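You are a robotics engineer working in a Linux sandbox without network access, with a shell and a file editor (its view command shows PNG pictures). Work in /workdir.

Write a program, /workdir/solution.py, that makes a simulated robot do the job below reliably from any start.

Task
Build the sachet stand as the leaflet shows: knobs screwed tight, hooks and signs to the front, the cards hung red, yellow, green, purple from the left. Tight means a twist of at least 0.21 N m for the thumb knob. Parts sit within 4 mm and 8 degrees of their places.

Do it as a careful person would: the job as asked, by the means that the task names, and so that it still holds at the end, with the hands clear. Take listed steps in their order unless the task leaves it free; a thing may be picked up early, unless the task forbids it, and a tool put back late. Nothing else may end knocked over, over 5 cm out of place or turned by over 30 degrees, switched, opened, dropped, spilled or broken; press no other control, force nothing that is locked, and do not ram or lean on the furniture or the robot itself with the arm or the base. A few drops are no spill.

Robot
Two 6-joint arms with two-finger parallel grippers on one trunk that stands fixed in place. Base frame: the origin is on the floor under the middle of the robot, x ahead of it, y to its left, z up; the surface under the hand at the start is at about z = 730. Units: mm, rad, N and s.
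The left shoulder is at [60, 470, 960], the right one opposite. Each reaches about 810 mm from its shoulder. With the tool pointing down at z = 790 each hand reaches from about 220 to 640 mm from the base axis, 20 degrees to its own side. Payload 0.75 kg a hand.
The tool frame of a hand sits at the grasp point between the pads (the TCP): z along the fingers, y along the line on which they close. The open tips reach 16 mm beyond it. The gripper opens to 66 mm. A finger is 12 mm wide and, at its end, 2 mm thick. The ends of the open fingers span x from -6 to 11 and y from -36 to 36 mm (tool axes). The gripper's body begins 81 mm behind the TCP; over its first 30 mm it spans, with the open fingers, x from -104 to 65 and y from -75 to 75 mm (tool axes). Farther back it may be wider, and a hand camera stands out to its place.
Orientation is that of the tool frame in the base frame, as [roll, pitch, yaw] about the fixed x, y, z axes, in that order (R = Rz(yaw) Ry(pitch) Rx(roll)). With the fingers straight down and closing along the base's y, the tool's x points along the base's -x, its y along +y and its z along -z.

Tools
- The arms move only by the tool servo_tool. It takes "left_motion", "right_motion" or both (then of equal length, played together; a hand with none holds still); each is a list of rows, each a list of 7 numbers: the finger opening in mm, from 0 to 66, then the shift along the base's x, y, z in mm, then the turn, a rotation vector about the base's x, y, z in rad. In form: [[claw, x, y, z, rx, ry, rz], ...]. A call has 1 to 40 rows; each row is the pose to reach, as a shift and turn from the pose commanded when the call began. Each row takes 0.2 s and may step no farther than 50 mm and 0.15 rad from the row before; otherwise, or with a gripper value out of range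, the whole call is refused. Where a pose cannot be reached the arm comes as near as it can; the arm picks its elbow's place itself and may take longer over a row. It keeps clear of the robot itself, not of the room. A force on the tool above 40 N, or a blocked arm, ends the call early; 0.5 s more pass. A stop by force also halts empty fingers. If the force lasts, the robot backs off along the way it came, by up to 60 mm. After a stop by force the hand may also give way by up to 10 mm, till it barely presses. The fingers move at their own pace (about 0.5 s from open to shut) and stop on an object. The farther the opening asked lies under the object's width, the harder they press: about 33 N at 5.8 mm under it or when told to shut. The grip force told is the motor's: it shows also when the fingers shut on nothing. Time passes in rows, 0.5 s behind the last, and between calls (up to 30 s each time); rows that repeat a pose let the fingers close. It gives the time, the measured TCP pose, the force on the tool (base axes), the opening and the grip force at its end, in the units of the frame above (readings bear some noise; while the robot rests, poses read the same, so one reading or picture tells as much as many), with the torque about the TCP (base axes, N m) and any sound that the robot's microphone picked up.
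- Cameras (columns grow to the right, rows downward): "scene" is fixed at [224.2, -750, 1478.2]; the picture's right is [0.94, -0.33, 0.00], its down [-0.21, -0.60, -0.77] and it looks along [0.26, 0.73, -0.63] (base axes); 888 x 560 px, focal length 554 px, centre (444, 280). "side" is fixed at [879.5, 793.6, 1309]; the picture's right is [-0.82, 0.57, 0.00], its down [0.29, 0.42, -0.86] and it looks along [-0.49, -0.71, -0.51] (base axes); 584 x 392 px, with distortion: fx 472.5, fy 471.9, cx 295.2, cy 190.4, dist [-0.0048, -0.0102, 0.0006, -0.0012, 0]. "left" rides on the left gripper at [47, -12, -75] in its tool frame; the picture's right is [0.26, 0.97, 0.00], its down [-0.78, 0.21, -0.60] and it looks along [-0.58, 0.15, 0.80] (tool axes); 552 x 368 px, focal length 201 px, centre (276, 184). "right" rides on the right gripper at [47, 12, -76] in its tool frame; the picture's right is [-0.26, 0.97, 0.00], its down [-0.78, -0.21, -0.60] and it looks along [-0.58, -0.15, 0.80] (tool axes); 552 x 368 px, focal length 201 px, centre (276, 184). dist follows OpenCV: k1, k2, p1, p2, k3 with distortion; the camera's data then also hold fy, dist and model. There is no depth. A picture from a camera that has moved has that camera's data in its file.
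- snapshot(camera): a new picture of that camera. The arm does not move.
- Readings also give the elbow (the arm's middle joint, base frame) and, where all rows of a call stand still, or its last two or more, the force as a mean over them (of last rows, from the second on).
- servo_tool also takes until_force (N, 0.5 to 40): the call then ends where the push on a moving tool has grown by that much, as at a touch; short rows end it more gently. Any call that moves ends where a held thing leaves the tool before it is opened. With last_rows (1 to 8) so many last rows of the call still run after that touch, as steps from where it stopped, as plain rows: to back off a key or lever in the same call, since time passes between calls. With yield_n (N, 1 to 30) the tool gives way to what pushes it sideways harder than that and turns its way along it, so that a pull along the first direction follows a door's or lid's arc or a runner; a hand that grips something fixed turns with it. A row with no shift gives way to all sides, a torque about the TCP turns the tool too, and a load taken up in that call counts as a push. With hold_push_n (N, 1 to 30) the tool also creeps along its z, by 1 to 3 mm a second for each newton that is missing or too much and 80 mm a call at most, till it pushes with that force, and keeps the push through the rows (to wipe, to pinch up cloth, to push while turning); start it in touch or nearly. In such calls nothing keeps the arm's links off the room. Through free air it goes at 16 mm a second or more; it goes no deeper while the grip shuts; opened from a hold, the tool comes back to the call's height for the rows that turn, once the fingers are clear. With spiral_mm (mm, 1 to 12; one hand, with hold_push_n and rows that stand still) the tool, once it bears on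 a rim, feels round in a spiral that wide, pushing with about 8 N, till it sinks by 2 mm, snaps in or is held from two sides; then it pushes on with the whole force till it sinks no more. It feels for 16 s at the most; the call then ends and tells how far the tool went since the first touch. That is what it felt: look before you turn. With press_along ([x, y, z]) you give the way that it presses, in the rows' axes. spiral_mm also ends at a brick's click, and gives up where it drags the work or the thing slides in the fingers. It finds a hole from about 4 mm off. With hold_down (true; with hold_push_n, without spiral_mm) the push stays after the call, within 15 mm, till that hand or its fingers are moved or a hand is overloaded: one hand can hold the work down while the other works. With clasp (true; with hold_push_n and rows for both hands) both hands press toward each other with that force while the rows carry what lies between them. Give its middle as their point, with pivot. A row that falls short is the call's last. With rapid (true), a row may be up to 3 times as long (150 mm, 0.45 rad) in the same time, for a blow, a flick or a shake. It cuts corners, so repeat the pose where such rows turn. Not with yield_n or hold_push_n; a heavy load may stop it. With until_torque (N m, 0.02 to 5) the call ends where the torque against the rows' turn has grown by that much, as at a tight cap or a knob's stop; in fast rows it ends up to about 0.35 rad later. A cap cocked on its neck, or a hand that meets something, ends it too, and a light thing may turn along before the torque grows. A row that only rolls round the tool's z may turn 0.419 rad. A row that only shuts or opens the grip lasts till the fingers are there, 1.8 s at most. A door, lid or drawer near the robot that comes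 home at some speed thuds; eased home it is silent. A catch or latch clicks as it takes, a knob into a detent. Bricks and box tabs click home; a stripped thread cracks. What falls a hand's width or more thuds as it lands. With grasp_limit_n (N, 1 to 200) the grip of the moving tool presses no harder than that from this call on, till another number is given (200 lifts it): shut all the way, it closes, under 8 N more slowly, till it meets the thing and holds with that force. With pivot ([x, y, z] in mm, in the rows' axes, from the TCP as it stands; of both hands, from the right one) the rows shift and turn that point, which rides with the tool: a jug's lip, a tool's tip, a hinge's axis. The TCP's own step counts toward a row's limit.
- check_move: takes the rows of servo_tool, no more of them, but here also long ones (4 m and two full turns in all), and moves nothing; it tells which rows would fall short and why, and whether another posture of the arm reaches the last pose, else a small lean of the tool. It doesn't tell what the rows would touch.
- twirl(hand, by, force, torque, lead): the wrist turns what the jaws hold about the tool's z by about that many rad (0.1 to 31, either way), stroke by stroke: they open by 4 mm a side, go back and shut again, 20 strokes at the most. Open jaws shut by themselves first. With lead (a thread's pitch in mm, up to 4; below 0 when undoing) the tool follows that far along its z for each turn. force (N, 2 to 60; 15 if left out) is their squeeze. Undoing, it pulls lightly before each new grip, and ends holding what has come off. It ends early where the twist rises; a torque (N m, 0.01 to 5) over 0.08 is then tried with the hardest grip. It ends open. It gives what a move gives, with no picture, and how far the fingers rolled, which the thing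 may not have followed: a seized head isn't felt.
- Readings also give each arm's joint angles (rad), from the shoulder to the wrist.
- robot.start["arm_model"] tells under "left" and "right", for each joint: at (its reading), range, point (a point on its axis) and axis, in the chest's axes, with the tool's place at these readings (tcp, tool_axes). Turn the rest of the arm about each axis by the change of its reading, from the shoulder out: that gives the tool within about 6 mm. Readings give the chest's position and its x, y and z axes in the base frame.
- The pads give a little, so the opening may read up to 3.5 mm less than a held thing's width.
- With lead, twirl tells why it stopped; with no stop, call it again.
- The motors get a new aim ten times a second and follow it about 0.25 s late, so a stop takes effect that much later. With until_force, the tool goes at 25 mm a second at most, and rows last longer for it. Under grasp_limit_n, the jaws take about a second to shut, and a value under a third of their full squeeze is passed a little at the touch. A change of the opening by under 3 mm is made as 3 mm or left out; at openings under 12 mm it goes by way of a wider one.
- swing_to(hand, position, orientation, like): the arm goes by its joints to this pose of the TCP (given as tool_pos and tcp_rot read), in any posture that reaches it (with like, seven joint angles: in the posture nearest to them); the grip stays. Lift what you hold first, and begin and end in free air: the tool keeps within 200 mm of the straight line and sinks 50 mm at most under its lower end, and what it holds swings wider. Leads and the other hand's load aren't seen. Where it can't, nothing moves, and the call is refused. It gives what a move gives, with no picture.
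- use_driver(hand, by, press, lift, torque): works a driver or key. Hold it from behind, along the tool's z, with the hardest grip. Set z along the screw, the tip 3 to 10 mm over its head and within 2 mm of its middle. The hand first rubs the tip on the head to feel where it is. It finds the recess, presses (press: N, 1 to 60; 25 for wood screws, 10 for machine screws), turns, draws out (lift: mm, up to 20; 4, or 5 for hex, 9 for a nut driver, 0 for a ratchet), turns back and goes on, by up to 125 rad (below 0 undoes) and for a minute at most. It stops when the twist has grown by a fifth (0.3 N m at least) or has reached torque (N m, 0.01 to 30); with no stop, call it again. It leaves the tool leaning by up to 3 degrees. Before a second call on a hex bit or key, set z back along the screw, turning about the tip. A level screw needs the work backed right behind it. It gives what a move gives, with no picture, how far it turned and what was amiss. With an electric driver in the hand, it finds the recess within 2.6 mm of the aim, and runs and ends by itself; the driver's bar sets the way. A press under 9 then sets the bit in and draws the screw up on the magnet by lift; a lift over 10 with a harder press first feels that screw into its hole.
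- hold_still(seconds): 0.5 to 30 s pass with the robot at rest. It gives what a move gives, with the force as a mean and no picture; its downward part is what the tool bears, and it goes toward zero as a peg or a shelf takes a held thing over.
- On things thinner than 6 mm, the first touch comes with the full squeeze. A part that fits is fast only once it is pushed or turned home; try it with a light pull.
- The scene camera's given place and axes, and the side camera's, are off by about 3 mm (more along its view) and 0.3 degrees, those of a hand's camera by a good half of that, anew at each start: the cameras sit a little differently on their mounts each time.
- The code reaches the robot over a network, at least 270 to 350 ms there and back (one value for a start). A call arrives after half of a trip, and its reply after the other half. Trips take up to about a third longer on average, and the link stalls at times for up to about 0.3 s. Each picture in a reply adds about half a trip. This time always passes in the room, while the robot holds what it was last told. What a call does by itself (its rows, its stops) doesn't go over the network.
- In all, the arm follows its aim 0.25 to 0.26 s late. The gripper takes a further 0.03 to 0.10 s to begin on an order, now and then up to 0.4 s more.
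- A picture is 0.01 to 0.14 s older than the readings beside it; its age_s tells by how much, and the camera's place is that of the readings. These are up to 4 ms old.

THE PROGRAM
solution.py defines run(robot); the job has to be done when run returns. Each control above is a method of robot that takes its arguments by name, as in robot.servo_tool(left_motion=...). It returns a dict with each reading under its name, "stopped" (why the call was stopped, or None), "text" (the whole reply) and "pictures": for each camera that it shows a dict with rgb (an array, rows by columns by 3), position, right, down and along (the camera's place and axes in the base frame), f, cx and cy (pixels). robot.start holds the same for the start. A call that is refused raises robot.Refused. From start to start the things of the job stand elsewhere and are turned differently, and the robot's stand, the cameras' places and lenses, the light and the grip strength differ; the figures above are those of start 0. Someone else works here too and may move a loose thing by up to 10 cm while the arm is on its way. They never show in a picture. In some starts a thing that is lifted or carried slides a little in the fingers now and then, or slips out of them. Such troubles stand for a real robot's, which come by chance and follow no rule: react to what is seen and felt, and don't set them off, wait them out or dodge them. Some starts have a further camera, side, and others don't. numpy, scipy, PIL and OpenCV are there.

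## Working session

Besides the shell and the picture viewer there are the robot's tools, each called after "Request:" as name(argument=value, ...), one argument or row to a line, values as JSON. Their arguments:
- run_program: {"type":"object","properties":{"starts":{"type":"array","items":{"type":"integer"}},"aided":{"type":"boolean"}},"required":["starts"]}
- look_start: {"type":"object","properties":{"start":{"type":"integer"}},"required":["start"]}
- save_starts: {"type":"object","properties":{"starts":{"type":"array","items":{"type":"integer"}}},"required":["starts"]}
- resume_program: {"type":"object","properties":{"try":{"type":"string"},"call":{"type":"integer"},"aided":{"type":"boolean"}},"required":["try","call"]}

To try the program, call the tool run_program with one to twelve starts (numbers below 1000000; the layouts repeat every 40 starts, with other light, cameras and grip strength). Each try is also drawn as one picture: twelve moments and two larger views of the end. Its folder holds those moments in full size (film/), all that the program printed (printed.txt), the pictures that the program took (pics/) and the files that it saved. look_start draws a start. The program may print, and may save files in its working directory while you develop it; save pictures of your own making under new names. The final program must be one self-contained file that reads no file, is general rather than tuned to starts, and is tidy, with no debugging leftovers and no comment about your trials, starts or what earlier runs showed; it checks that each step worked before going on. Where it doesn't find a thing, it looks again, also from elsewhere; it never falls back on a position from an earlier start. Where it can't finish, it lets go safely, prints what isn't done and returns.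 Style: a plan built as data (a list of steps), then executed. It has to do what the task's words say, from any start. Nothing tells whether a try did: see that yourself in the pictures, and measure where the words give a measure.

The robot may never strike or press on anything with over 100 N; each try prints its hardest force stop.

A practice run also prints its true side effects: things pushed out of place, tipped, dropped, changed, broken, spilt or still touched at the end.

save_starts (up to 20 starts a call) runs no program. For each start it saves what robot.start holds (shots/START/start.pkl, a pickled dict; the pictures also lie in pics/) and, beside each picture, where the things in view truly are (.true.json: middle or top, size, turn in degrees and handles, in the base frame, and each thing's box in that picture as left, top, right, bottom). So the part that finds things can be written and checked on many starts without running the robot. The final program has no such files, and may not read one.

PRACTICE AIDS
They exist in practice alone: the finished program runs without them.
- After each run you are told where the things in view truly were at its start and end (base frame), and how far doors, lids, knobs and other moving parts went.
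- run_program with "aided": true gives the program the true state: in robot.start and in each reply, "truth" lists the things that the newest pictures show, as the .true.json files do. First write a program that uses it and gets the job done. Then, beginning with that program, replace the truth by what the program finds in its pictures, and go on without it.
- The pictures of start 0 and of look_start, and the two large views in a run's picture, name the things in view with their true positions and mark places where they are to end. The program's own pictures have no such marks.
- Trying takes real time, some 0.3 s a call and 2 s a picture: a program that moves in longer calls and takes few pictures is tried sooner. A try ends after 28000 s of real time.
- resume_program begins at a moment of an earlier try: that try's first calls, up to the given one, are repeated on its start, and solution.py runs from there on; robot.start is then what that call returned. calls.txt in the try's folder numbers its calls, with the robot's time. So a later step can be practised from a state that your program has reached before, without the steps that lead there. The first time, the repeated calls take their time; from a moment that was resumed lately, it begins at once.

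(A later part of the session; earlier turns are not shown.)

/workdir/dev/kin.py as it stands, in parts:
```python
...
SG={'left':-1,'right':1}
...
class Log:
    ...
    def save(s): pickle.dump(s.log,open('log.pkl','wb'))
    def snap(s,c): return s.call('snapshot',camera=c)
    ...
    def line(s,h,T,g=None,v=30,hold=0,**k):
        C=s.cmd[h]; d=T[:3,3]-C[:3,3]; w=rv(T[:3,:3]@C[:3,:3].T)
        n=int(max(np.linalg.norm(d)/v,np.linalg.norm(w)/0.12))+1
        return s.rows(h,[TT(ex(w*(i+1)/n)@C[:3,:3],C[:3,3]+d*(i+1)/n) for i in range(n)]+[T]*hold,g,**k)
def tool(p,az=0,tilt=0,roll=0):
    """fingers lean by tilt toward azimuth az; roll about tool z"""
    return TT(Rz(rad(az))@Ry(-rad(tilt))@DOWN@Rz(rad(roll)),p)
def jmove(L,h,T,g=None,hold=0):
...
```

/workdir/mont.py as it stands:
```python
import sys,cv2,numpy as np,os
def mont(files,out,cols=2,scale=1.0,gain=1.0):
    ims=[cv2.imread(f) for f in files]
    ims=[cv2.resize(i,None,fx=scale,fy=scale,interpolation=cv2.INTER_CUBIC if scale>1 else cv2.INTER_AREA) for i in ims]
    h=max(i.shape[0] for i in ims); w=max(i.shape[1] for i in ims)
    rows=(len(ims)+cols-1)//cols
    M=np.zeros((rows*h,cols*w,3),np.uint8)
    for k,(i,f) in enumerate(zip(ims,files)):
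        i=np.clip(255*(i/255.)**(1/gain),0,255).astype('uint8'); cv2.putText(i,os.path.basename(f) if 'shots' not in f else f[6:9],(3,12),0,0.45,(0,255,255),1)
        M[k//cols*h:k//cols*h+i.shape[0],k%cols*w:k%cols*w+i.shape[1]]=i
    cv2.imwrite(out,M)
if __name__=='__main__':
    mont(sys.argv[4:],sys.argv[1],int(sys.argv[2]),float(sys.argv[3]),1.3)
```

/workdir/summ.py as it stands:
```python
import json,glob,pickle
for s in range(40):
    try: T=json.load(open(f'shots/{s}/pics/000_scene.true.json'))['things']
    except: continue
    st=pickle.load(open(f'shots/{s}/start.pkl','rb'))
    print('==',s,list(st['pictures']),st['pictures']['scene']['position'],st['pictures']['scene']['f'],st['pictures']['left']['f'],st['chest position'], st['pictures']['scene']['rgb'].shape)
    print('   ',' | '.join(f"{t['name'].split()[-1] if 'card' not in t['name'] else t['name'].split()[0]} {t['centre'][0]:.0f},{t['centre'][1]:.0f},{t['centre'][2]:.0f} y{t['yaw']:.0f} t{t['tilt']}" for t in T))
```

View /workdir/v/a.png

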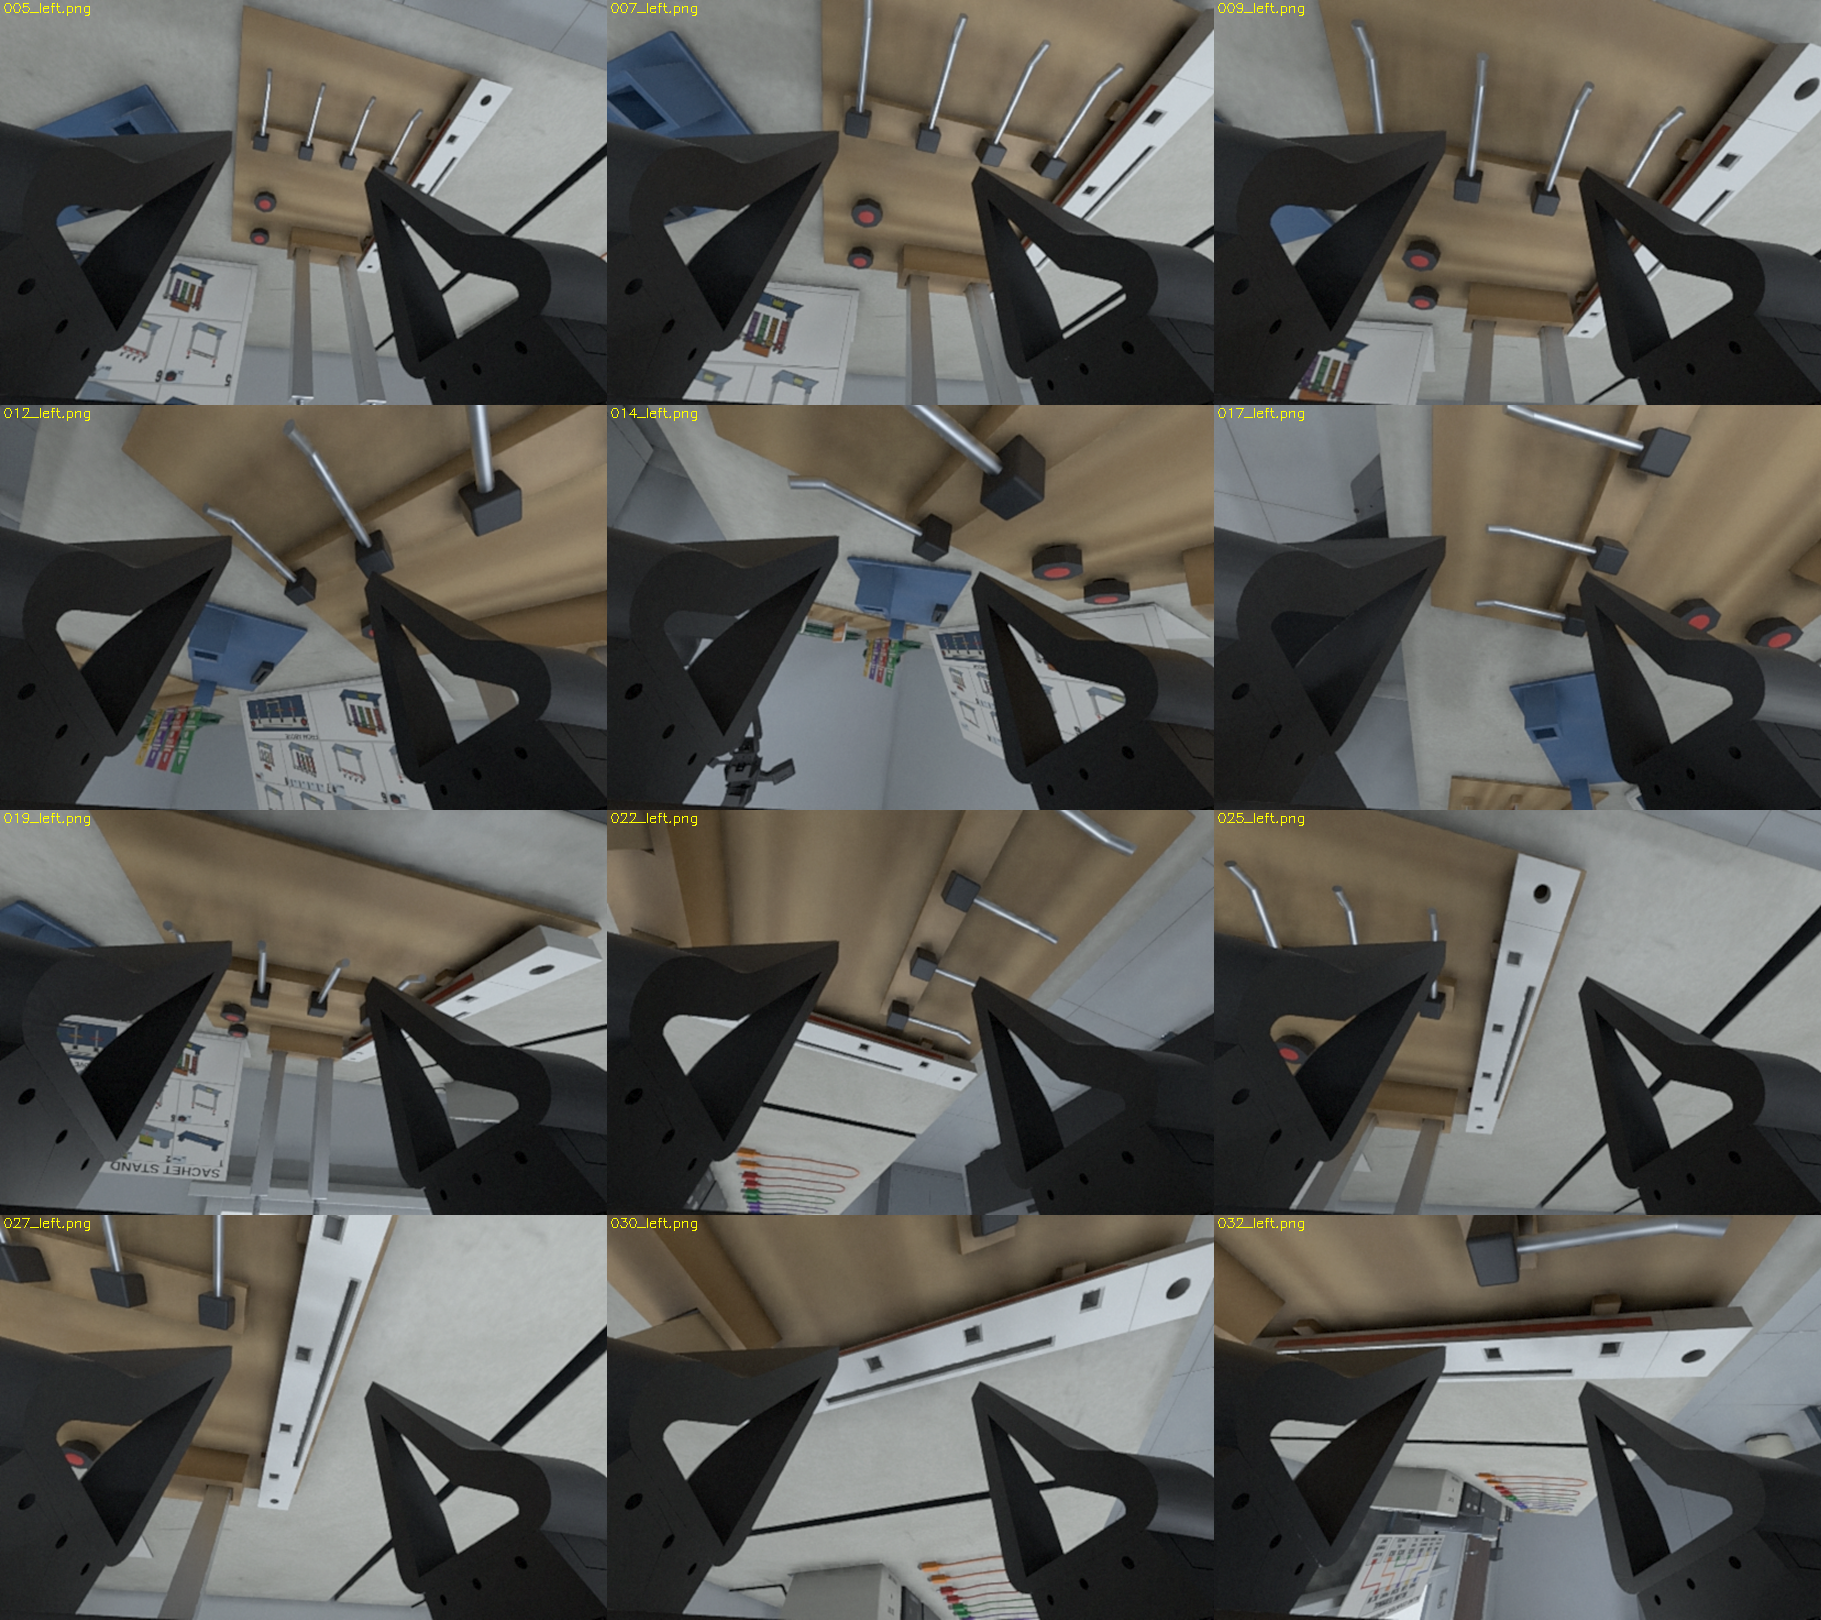

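View /workdir/v/b.png

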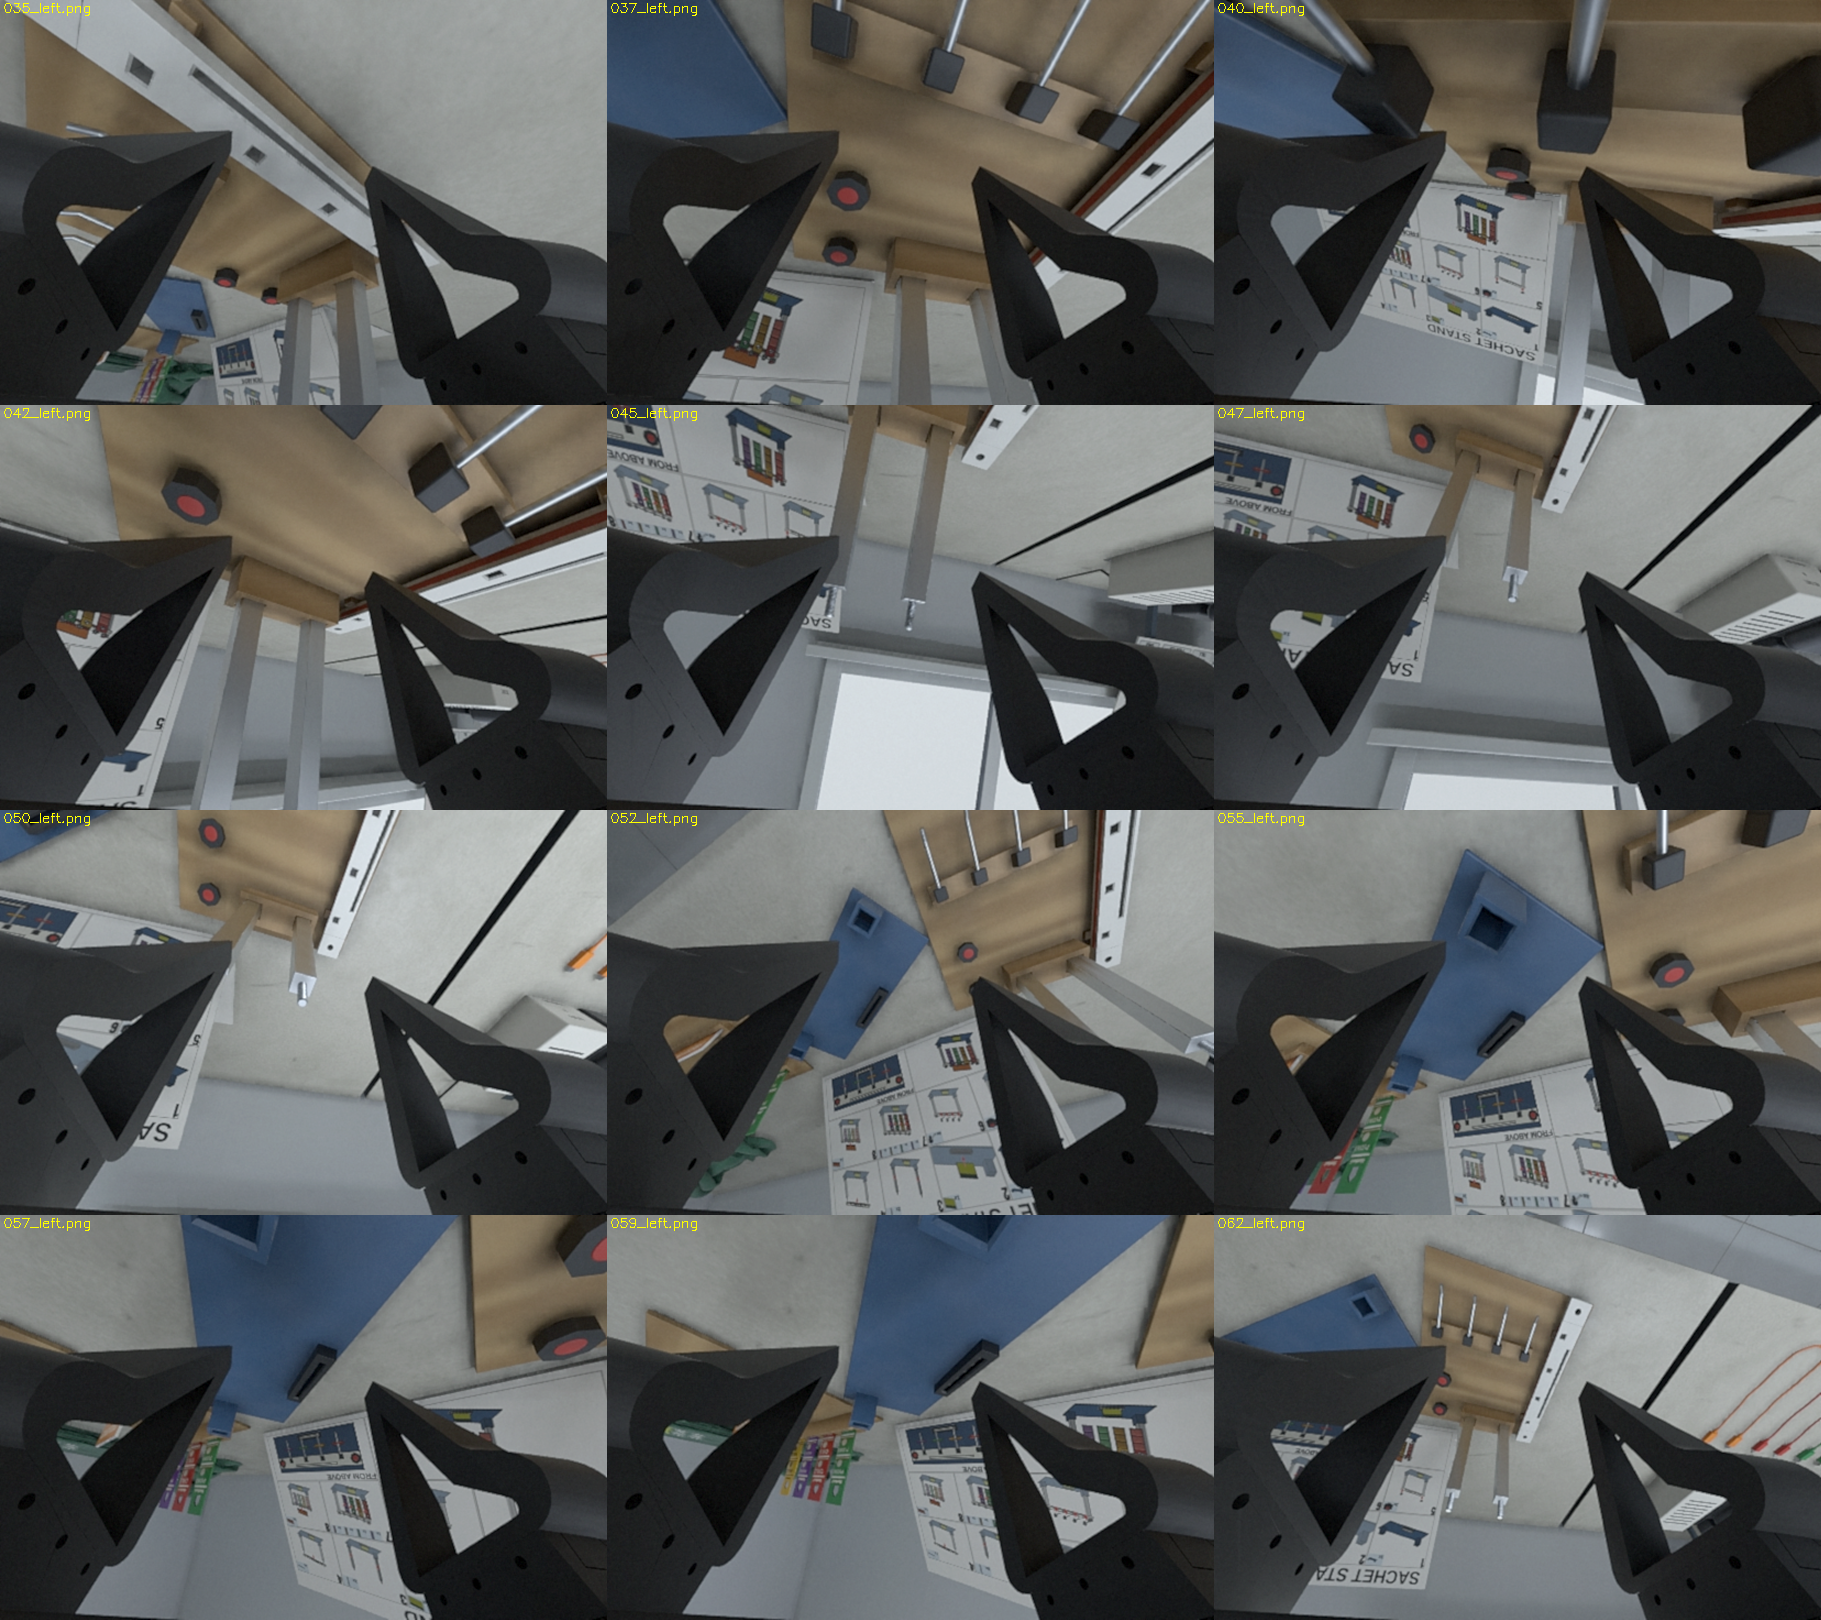

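```bash
cd /workdir; F=$(ls runs/005_start17/pics/*_right.png | tail -n +2); python3 mont.py v/a.png 3 1.1 $(echo $F | cut -d' ' -f1-12)
```

```text
(no output)
```

View /workdir/v/a.png

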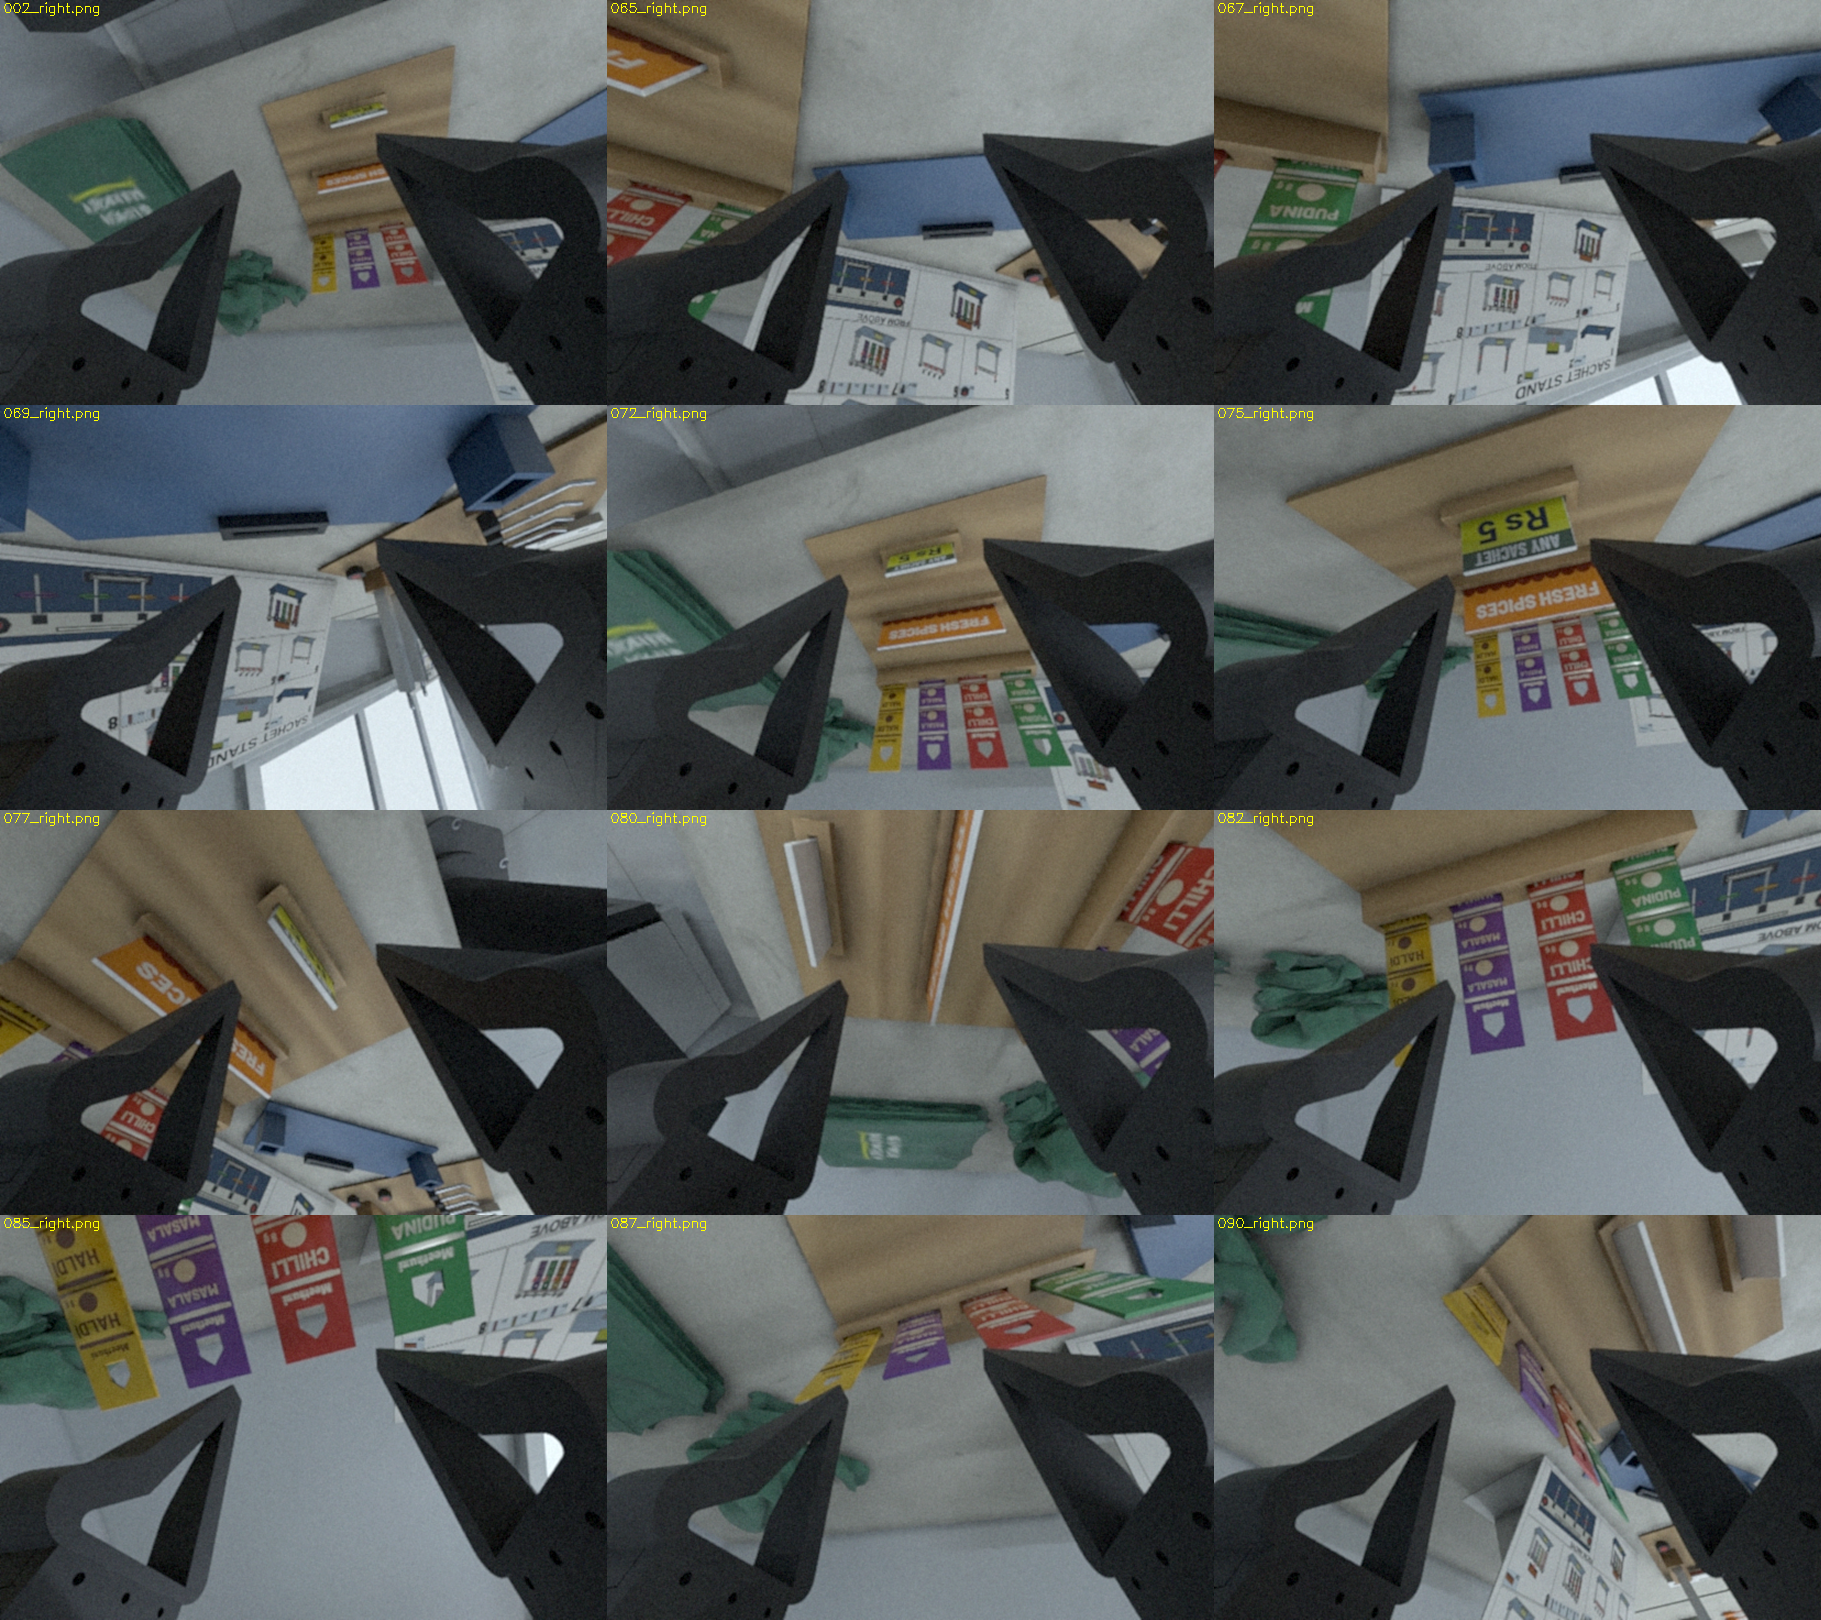

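```bash
cd /workdir
python3 - <<'E'
import pickle,numpy as np,cv2
for n in range(40):
    s=pickle.load(open(f'shots/{n}/start.pkl','rb'))
    P=s['pictures']
    print(n,[ (c,P[c]['rgb'].shape[1],'D' if 'dist' in P[c] else '', np.percentile(P[c]['rgb'].reshape(-1,3),85,axis=0).astype(int).tolist()) for c in ('scene','left','right')]) if n%3==0 or any('dist' in P[c] for c in ('scene','left','right')) else 0
def crop(f,x0,y0,x1,y1,k):
    im=cv2.imread(f)[y0:y1,x0:x1]; im=np.clip(255*(im/255.)**0.7,0,255).astype('uint8')
    return cv2.resize(im,(480,480),interpolation=cv2.INTER_CUBIC)
d='runs/005_start17/pics/'
A=[crop(d+'055_left.png',190,30,310,150,4),crop(d+'057_left.png',220,80,340,200,4),crop(d+'069_right.png',190,50,310,170,4),crop(d+'050_left.png',230,110,320,200,4),
crop(d+'014_left.png',150,10,410,270,4),crop(d+'040_left.png',220,100,320,200,4),crop(d+'030_left.png',400,0,552,152,4),crop(d+'085_right.png',210,20,350,160,4)]
cv2.imwrite('v/a.png',np.vstack([np.hstack(A[:4]),np.hstack(A[4:])]))
E
```

```text
0 [('scene', 888, '', [103, 107, 103]), ('left', 552, '', [126, 126, 118]), ('right', 552, '', [131, 130, 121])]
3 [('scene', 888, '', [140, 142, 130]), ('left', 552, '', [143, 144, 133]), ('right', 552, '', [121, 118, 109])]
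6 [('scene', 888, '', [121, 124, 123]), ('left', 552, '', [132, 135, 133]), ('right', 552, '', [121, 122, 118])]
9 [('scene', 888, '', [128, 134, 136]), ('left', 552, '', [145, 148, 149]), ('right', 552, '', [141, 147, 145])]
12 [('scene', 888, '', [143, 153, 154]), ('left', 552, '', [167, 170, 163]), ('right', 552, '', [134, 139, 133])]
15 [('scene', 888, '', [159, 155, 138]), ('left', 552, '', [155, 163, 160]), ('right', 552, '', [128, 124, 112])]
18 [('scene', 888, '', [128, 119, 112]), ('left', 552, '', [154, 152, 145]), ('right', 552, '', [109, 103, 91])]
21 [('scene', 888, '', [115, 117, 106]), ('left', 552, '', [145, 147, 137]), ('right', 552, '', [116, 112, 98])]
24 [('scene', 888, '', [141, 144, 136]), ('left', 552, '', [175, 175, 164]), ('right', 552, '', [125, 124, 119])]
27 [('scene', 888, '', [130, 135, 130]), ('left', 552, '', [134, 128, 115]), ('right', 552, '', [146, 142, 125])]
30 [('scene', 888, '', [137, 129, 118]), ('left', 552, '', [153, 147, 135]), ('right', 552, '', [123, 120, 111])]
33 [('scene', 888, '', [139, 143, 137]), ('left', 552, '', [186, 179, 165]), ('right', 552, '', [146, 146, 139])]
36 [('scene', 888, '', [131, 143, 144]), ('left', 552, '', [175, 174, 167]), ('right', 552, '', [122, 120, 114])]
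39 [('scene', 888, '', [130, 136, 128]), ('left', 552, '', [139, 144, 134]), ('right', 552, '', [116, 115, 105])]
```

View /workdir/v/a.png

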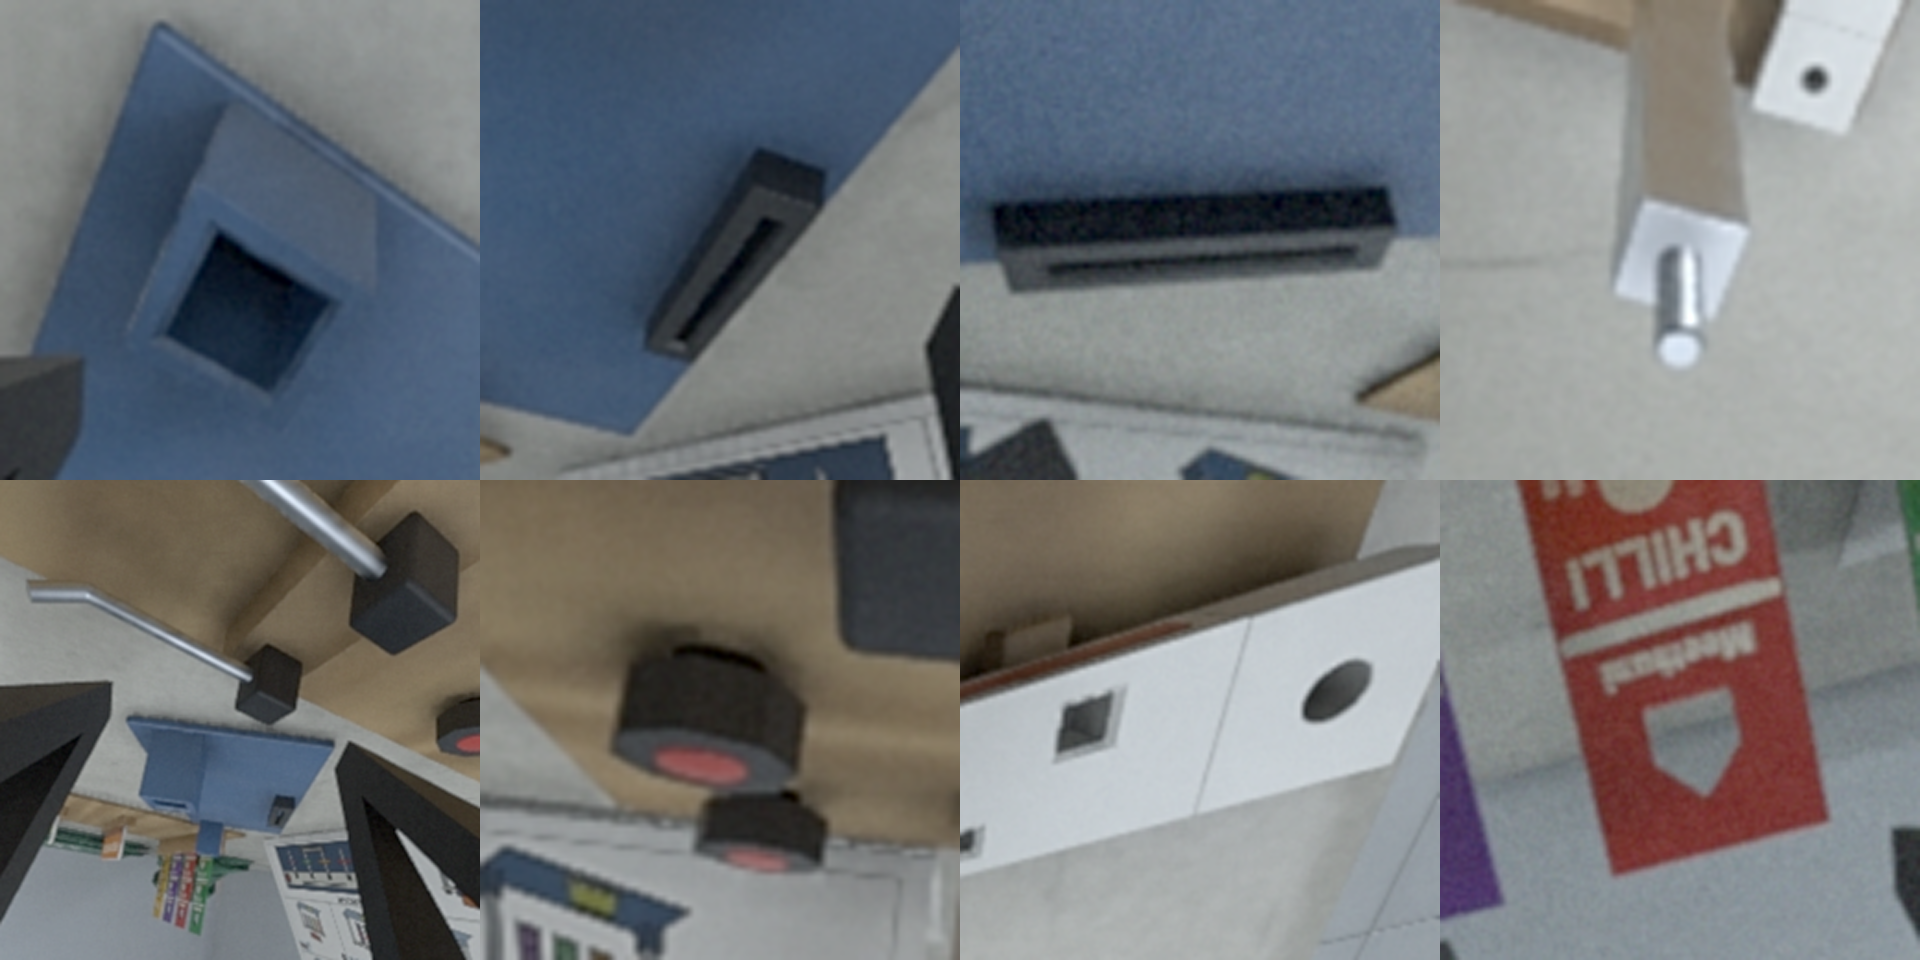

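```bash
cd /workdir; cat > solution.py <<'E'
import sys; sys.path.insert(0,'/workdir/dev')
from kin import *
def run(robot):
    L=Log(robot)
    jmove(L,'right',tool([420,-420,1150],0,75,0))
    jmove(L,'left',tool([420,600,1150],0,75,0))
    for g in (66,50,35,20,8,0):
        for h in SG:
            L.line(h,L.cmd[h],g=g,hold=3); L.snap(h); print(len(L.log),h,g,L.r[h+'_finger_gap'],L.r[h+'_grasp_force'])
    L.line('right',L.cmd['right'],g=66,hold=3); L.line('left',L.cmd['left'],g=66,hold=3)
    jmove(L,'right',tool([420,-230,1130],90,55,0))
    for roll in (0,90,-90,45):
        jmove(L,'left',tool([400,-10,1060],0,0,roll) if 0 else tool([380,40,1050],0,0,roll),hold=1); L.snap('right'); L.snap('scene')
    L.save()
E
```

```text
(no output)
```

Request:
run_program(
  starts=[10],
)

```text
start 10: the program crashed; ended at 46 s after 29 calls; force stops 0; side effects: none; picture: runs/006_start10/film.png
truly, at the start (base frame, mm): sachet stand foot middle [420.0, -86.0, 755.0], turned -176.0 degrees; sachet price plate middle [320.0, -411.0, 764.0], turned -93.0 degrees; cross bar middle [460.0, 371.0, 753.0], turned 3.0 degrees; square post middle [573.0, 323.0, 851.0], turned -87.0 degrees; square post middle [576.0, 253.0, 851.0], turned -87.0 degrees; display hook middle [387.0, 309.0, 754.0], turned -87.0 degrees; display hook middle [390.0, 261.0, 754.0], turned -87.0 degrees; display hook middle [392.0, 213.0, 754.0], turned -87.0 degrees; display hook middle [394.0, 166.0, 754.0], turned -87.0 degrees; spice header middle [410.0, -415.0, 769.0], turned -93.0 degrees; chilli sachet card middle [536.0, -389.0, 813.0], turned -93.0 degrees; turmeric sachet card middle [530.0, -517.0, 813.0], turned -93.0 degrees; mint sachet card middle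 [539.0, -325.0, 813.0], turned -93.0 degrees; masala sachet card middle [533.0, -453.0, 813.0], turned -93.0 degrees; thumb knob middle [584.0, 188.0, 746.0], turned -87.0 degrees; thumb knob middle [499.0, 177.0, 746.0], turned -23.0 degrees
truly, at the end (base frame, mm): sachet stand foot middle [420.0, -86.0, 755.0], turned -176.0 degrees; sachet price plate middle [320.0, -411.0, 764.0], turned -93.0 degrees; cross bar middle [460.0, 371.0, 753.0], turned 3.0 degrees; square post middle [573.0, 323.0, 851.0], turned -87.0 degrees; square post middle [576.0, 253.0, 851.0], turned -87.0 degrees; display hook middle [387.0, 309.0, 754.0], turned -87.0 degrees; display hook middle [390.0, 261.0, 754.0], turned -87.0 degrees; display hook middle [392.0, 213.0, 754.0], turned -87.0 degrees; display hook middle [394.0, 166.0, 754.0], turned -87.0 degrees; spice header middle [410.0, -415.0, 769.0], turned -93.0 degrees; chilli sachet card middle [536.0, -389.0, 813.0], turned -93.0 degrees; turmeric sachet card middle [530.0, -517.0, 813.0], turned -93.0 degrees; mint sachet card middle [539.0, -325.0, 813.0], turned -93.0 degrees; masala sachet card middle [533.0, -453.0, 813.0], turned -93.0 degrees; thumb knob middle [584.0, 188.0, 746.0], turned -87.0 degrees; thumb knob middle [499.0, 177.0, 746.0], turned -23.0 degrees
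5 left 66 66.0 0.0
7 right 66 66.0 0.1
9 left 50 49.9 0.1
11 right 50 49.9 0.0
13 left 35 35.1 0.0
15 right 35 35.1 0.0
17 left 20 20.0 0.1
19 right 20 20.0 0.0
21 left 8 8.1 0.1
23 right 8 8.1 0.0
25 left 0 0.0 17.6
27 right 0 0.0 18.0
Traceback (most recent call last):
  File "solution.py", line 13, in run
    jmove(L,'left',tool([400,-10,1060],0,0,roll) if 0 else tool([380,40,1050],0,0,roll),hold=1); L.snap('right'); L.snap('scene')
    ~~~~~^^^^^^^^^^^^^^^^^^^^^^^^^^^^^^^^^^^^^^^^^^^^^^^^^^^^^^^^^^^^^^^^^^^^^^^^^^^^^^^^^^^^^^
  File "/workdir/dev/kin.py", line 73, in jmove
    assert margin(q1)>0,(h,q1)
           ^^^^^^^^^^^^
AssertionError: ('left', None)
```

```bash
cd /workdir; sed -i "s/jmove(L,'right',tool(\[420,-230,1130\],90,55,0))/jmove(L,'right',tool([330,-100,1030],90,55,0))/; s/tool(\[400,-10,1060\],0,0,roll) if 0 else tool(\[380,40,1050\],0,0,roll)/tool([310,130,1000],0,0,roll)/; s/for roll in (0,90,-90,45)/for roll in (0,45,90,-45,-90)/" solution.py; cat solution.py | tail -6
```

```text
            L.line(h,L.cmd[h],g=g,hold=3); L.snap(h); print(len(L.log),h,g,L.r[h+'_finger_gap'],L.r[h+'_grasp_force'])
    L.line('right',L.cmd['right'],g=66,hold=3); L.line('left',L.cmd['left'],g=66,hold=3)
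    jmove(L,'right',tool([330,-100,1030],90,55,0))
    for roll in (0,45,90,-45,-90):
        jmove(L,'left',tool([310,130,1000],0,0,roll),hold=1); L.snap('right'); L.snap('scene')
    L.save()
```

Request:
run_program(
  starts=[33],
  aided=true,
)

```text
start 33: the program ran to its end; ended at 67 s after 44 calls; force stops 0; side effects: none; picture: runs/007_start33/film.png
truly, at the start (base frame, mm): sachet stand foot middle [436.0, 59.0, 755.0], turned 43.0 degrees; sachet price plate middle [337.0, -264.0, 764.0], turned -95.0 degrees; cross bar middle [430.0, 486.0, 753.0], turned -171.0 degrees; square post middle [548.0, 433.0, 851.0], turned -84.0 degrees; square post middle [555.0, 363.0, 851.0], turned -84.0 degrees; display hook middle [364.0, 410.0, 754.0], turned -84.0 degrees; display hook middle [368.0, 362.0, 754.0], turned -84.0 degrees; display hook middle [373.0, 314.0, 754.0], turned -84.0 degrees; display hook middle [378.0, 267.0, 754.0], turned -84.0 degrees; spice header middle [426.0, -272.0, 769.0], turned -95.0 degrees; chilli sachet card middle [554.0, -252.0, 813.0], turned -95.0 degrees; turmeric sachet card middle [542.0, -379.0, 813.0], turned -95.0 degrees; mint sachet card middle [560.0, -188.0, 813.0], turned -95.0 degrees; masala sachet card middle [548.0, -315.0, 813.0], turned -95.0 degrees; thumb knob middle [566.0, 299.0, 746.0], turned -84.0 degrees; thumb knob middle [507.0, 305.0, 746.0], turned -62.0 degrees
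truly, at the end (base frame, mm): sachet stand foot middle [436.0, 59.0, 755.0], turned 43.0 degrees; sachet price plate middle [337.0, -264.0, 764.0], turned -95.0 degrees; cross bar middle [430.0, 486.0, 753.0], turned -171.0 degrees; square post middle [548.0, 433.0, 851.0], turned -84.0 degrees; square post middle [555.0, 363.0, 851.0], turned -84.0 degrees; display hook middle [364.0, 410.0, 754.0], turned -84.0 degrees; display hook middle [368.0, 362.0, 754.0], turned -84.0 degrees; display hook middle [373.0, 314.0, 754.0], turned -84.0 degrees; display hook middle [378.0, 267.0, 754.0], turned -84.0 degrees; spice header middle [426.0, -272.0, 769.0], turned -95.0 degrees; chilli sachet card middle [554.0, -252.0, 813.0], turned -95.0 degrees; turmeric sachet card middle [542.0, -379.0, 813.0], turned -95.0 degrees; mint sachet card middle [560.0, -188.0, 813.0], turned -95.0 degrees; masala sachet card middle [548.0, -315.0, 813.0], turned -95.0 degrees; thumb knob middle [566.0, 299.0, 746.0], turned -84.0 degrees; thumb knob middle [507.0, 305.0, 746.0], turned -62.0 degrees
5 left 66 66.0 0.0
7 right 66 66.0 0.1
9 left 50 50.0 0.1
11 right 50 50.0 0.0
13 left 35 35.0 0.1
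15 right 35 35.0 0.1
17 left 20 20.1 0.0
19 right 20 20.1 0.1
21 left 8 8.0 0.1
23 right 8 8.0 0.1
25 left 0 0.0 20.9
27 right 0 0.0 21.3
```

```bash
cd /workdir; ls runs/007_start33/pics/*.png | tr '\n' ' ' | sed 's#runs/007_start33/pics/##g'; R=$(ls runs/007_start33/pics/*_right.png | tail -n 5); F=$(ls runs/007_start33/pics/*_left.png | tail -n +2 | sed -n '1p;3p;4p;6p'); python3 -c "
import sys,mont
mont.mont(sys.argv[1:],'v/a.png',3,1.15,1.7)" $F $R
```

```text
000_left.png 000_right.png 000_scene.png 000_side.png 005_left.png 007_right.png 010_left.png 012_right.png 014_left.png 017_right.png 019_left.png 022_right.png 024_left.png 026_right.png 029_left.png 031_right.png 039_right.png 040_scene.png 042_right.png 043_scene.png 045_right.png 046_scene.png 048_right.png 050_scene.png 052_right.png 053_scene.png 
```

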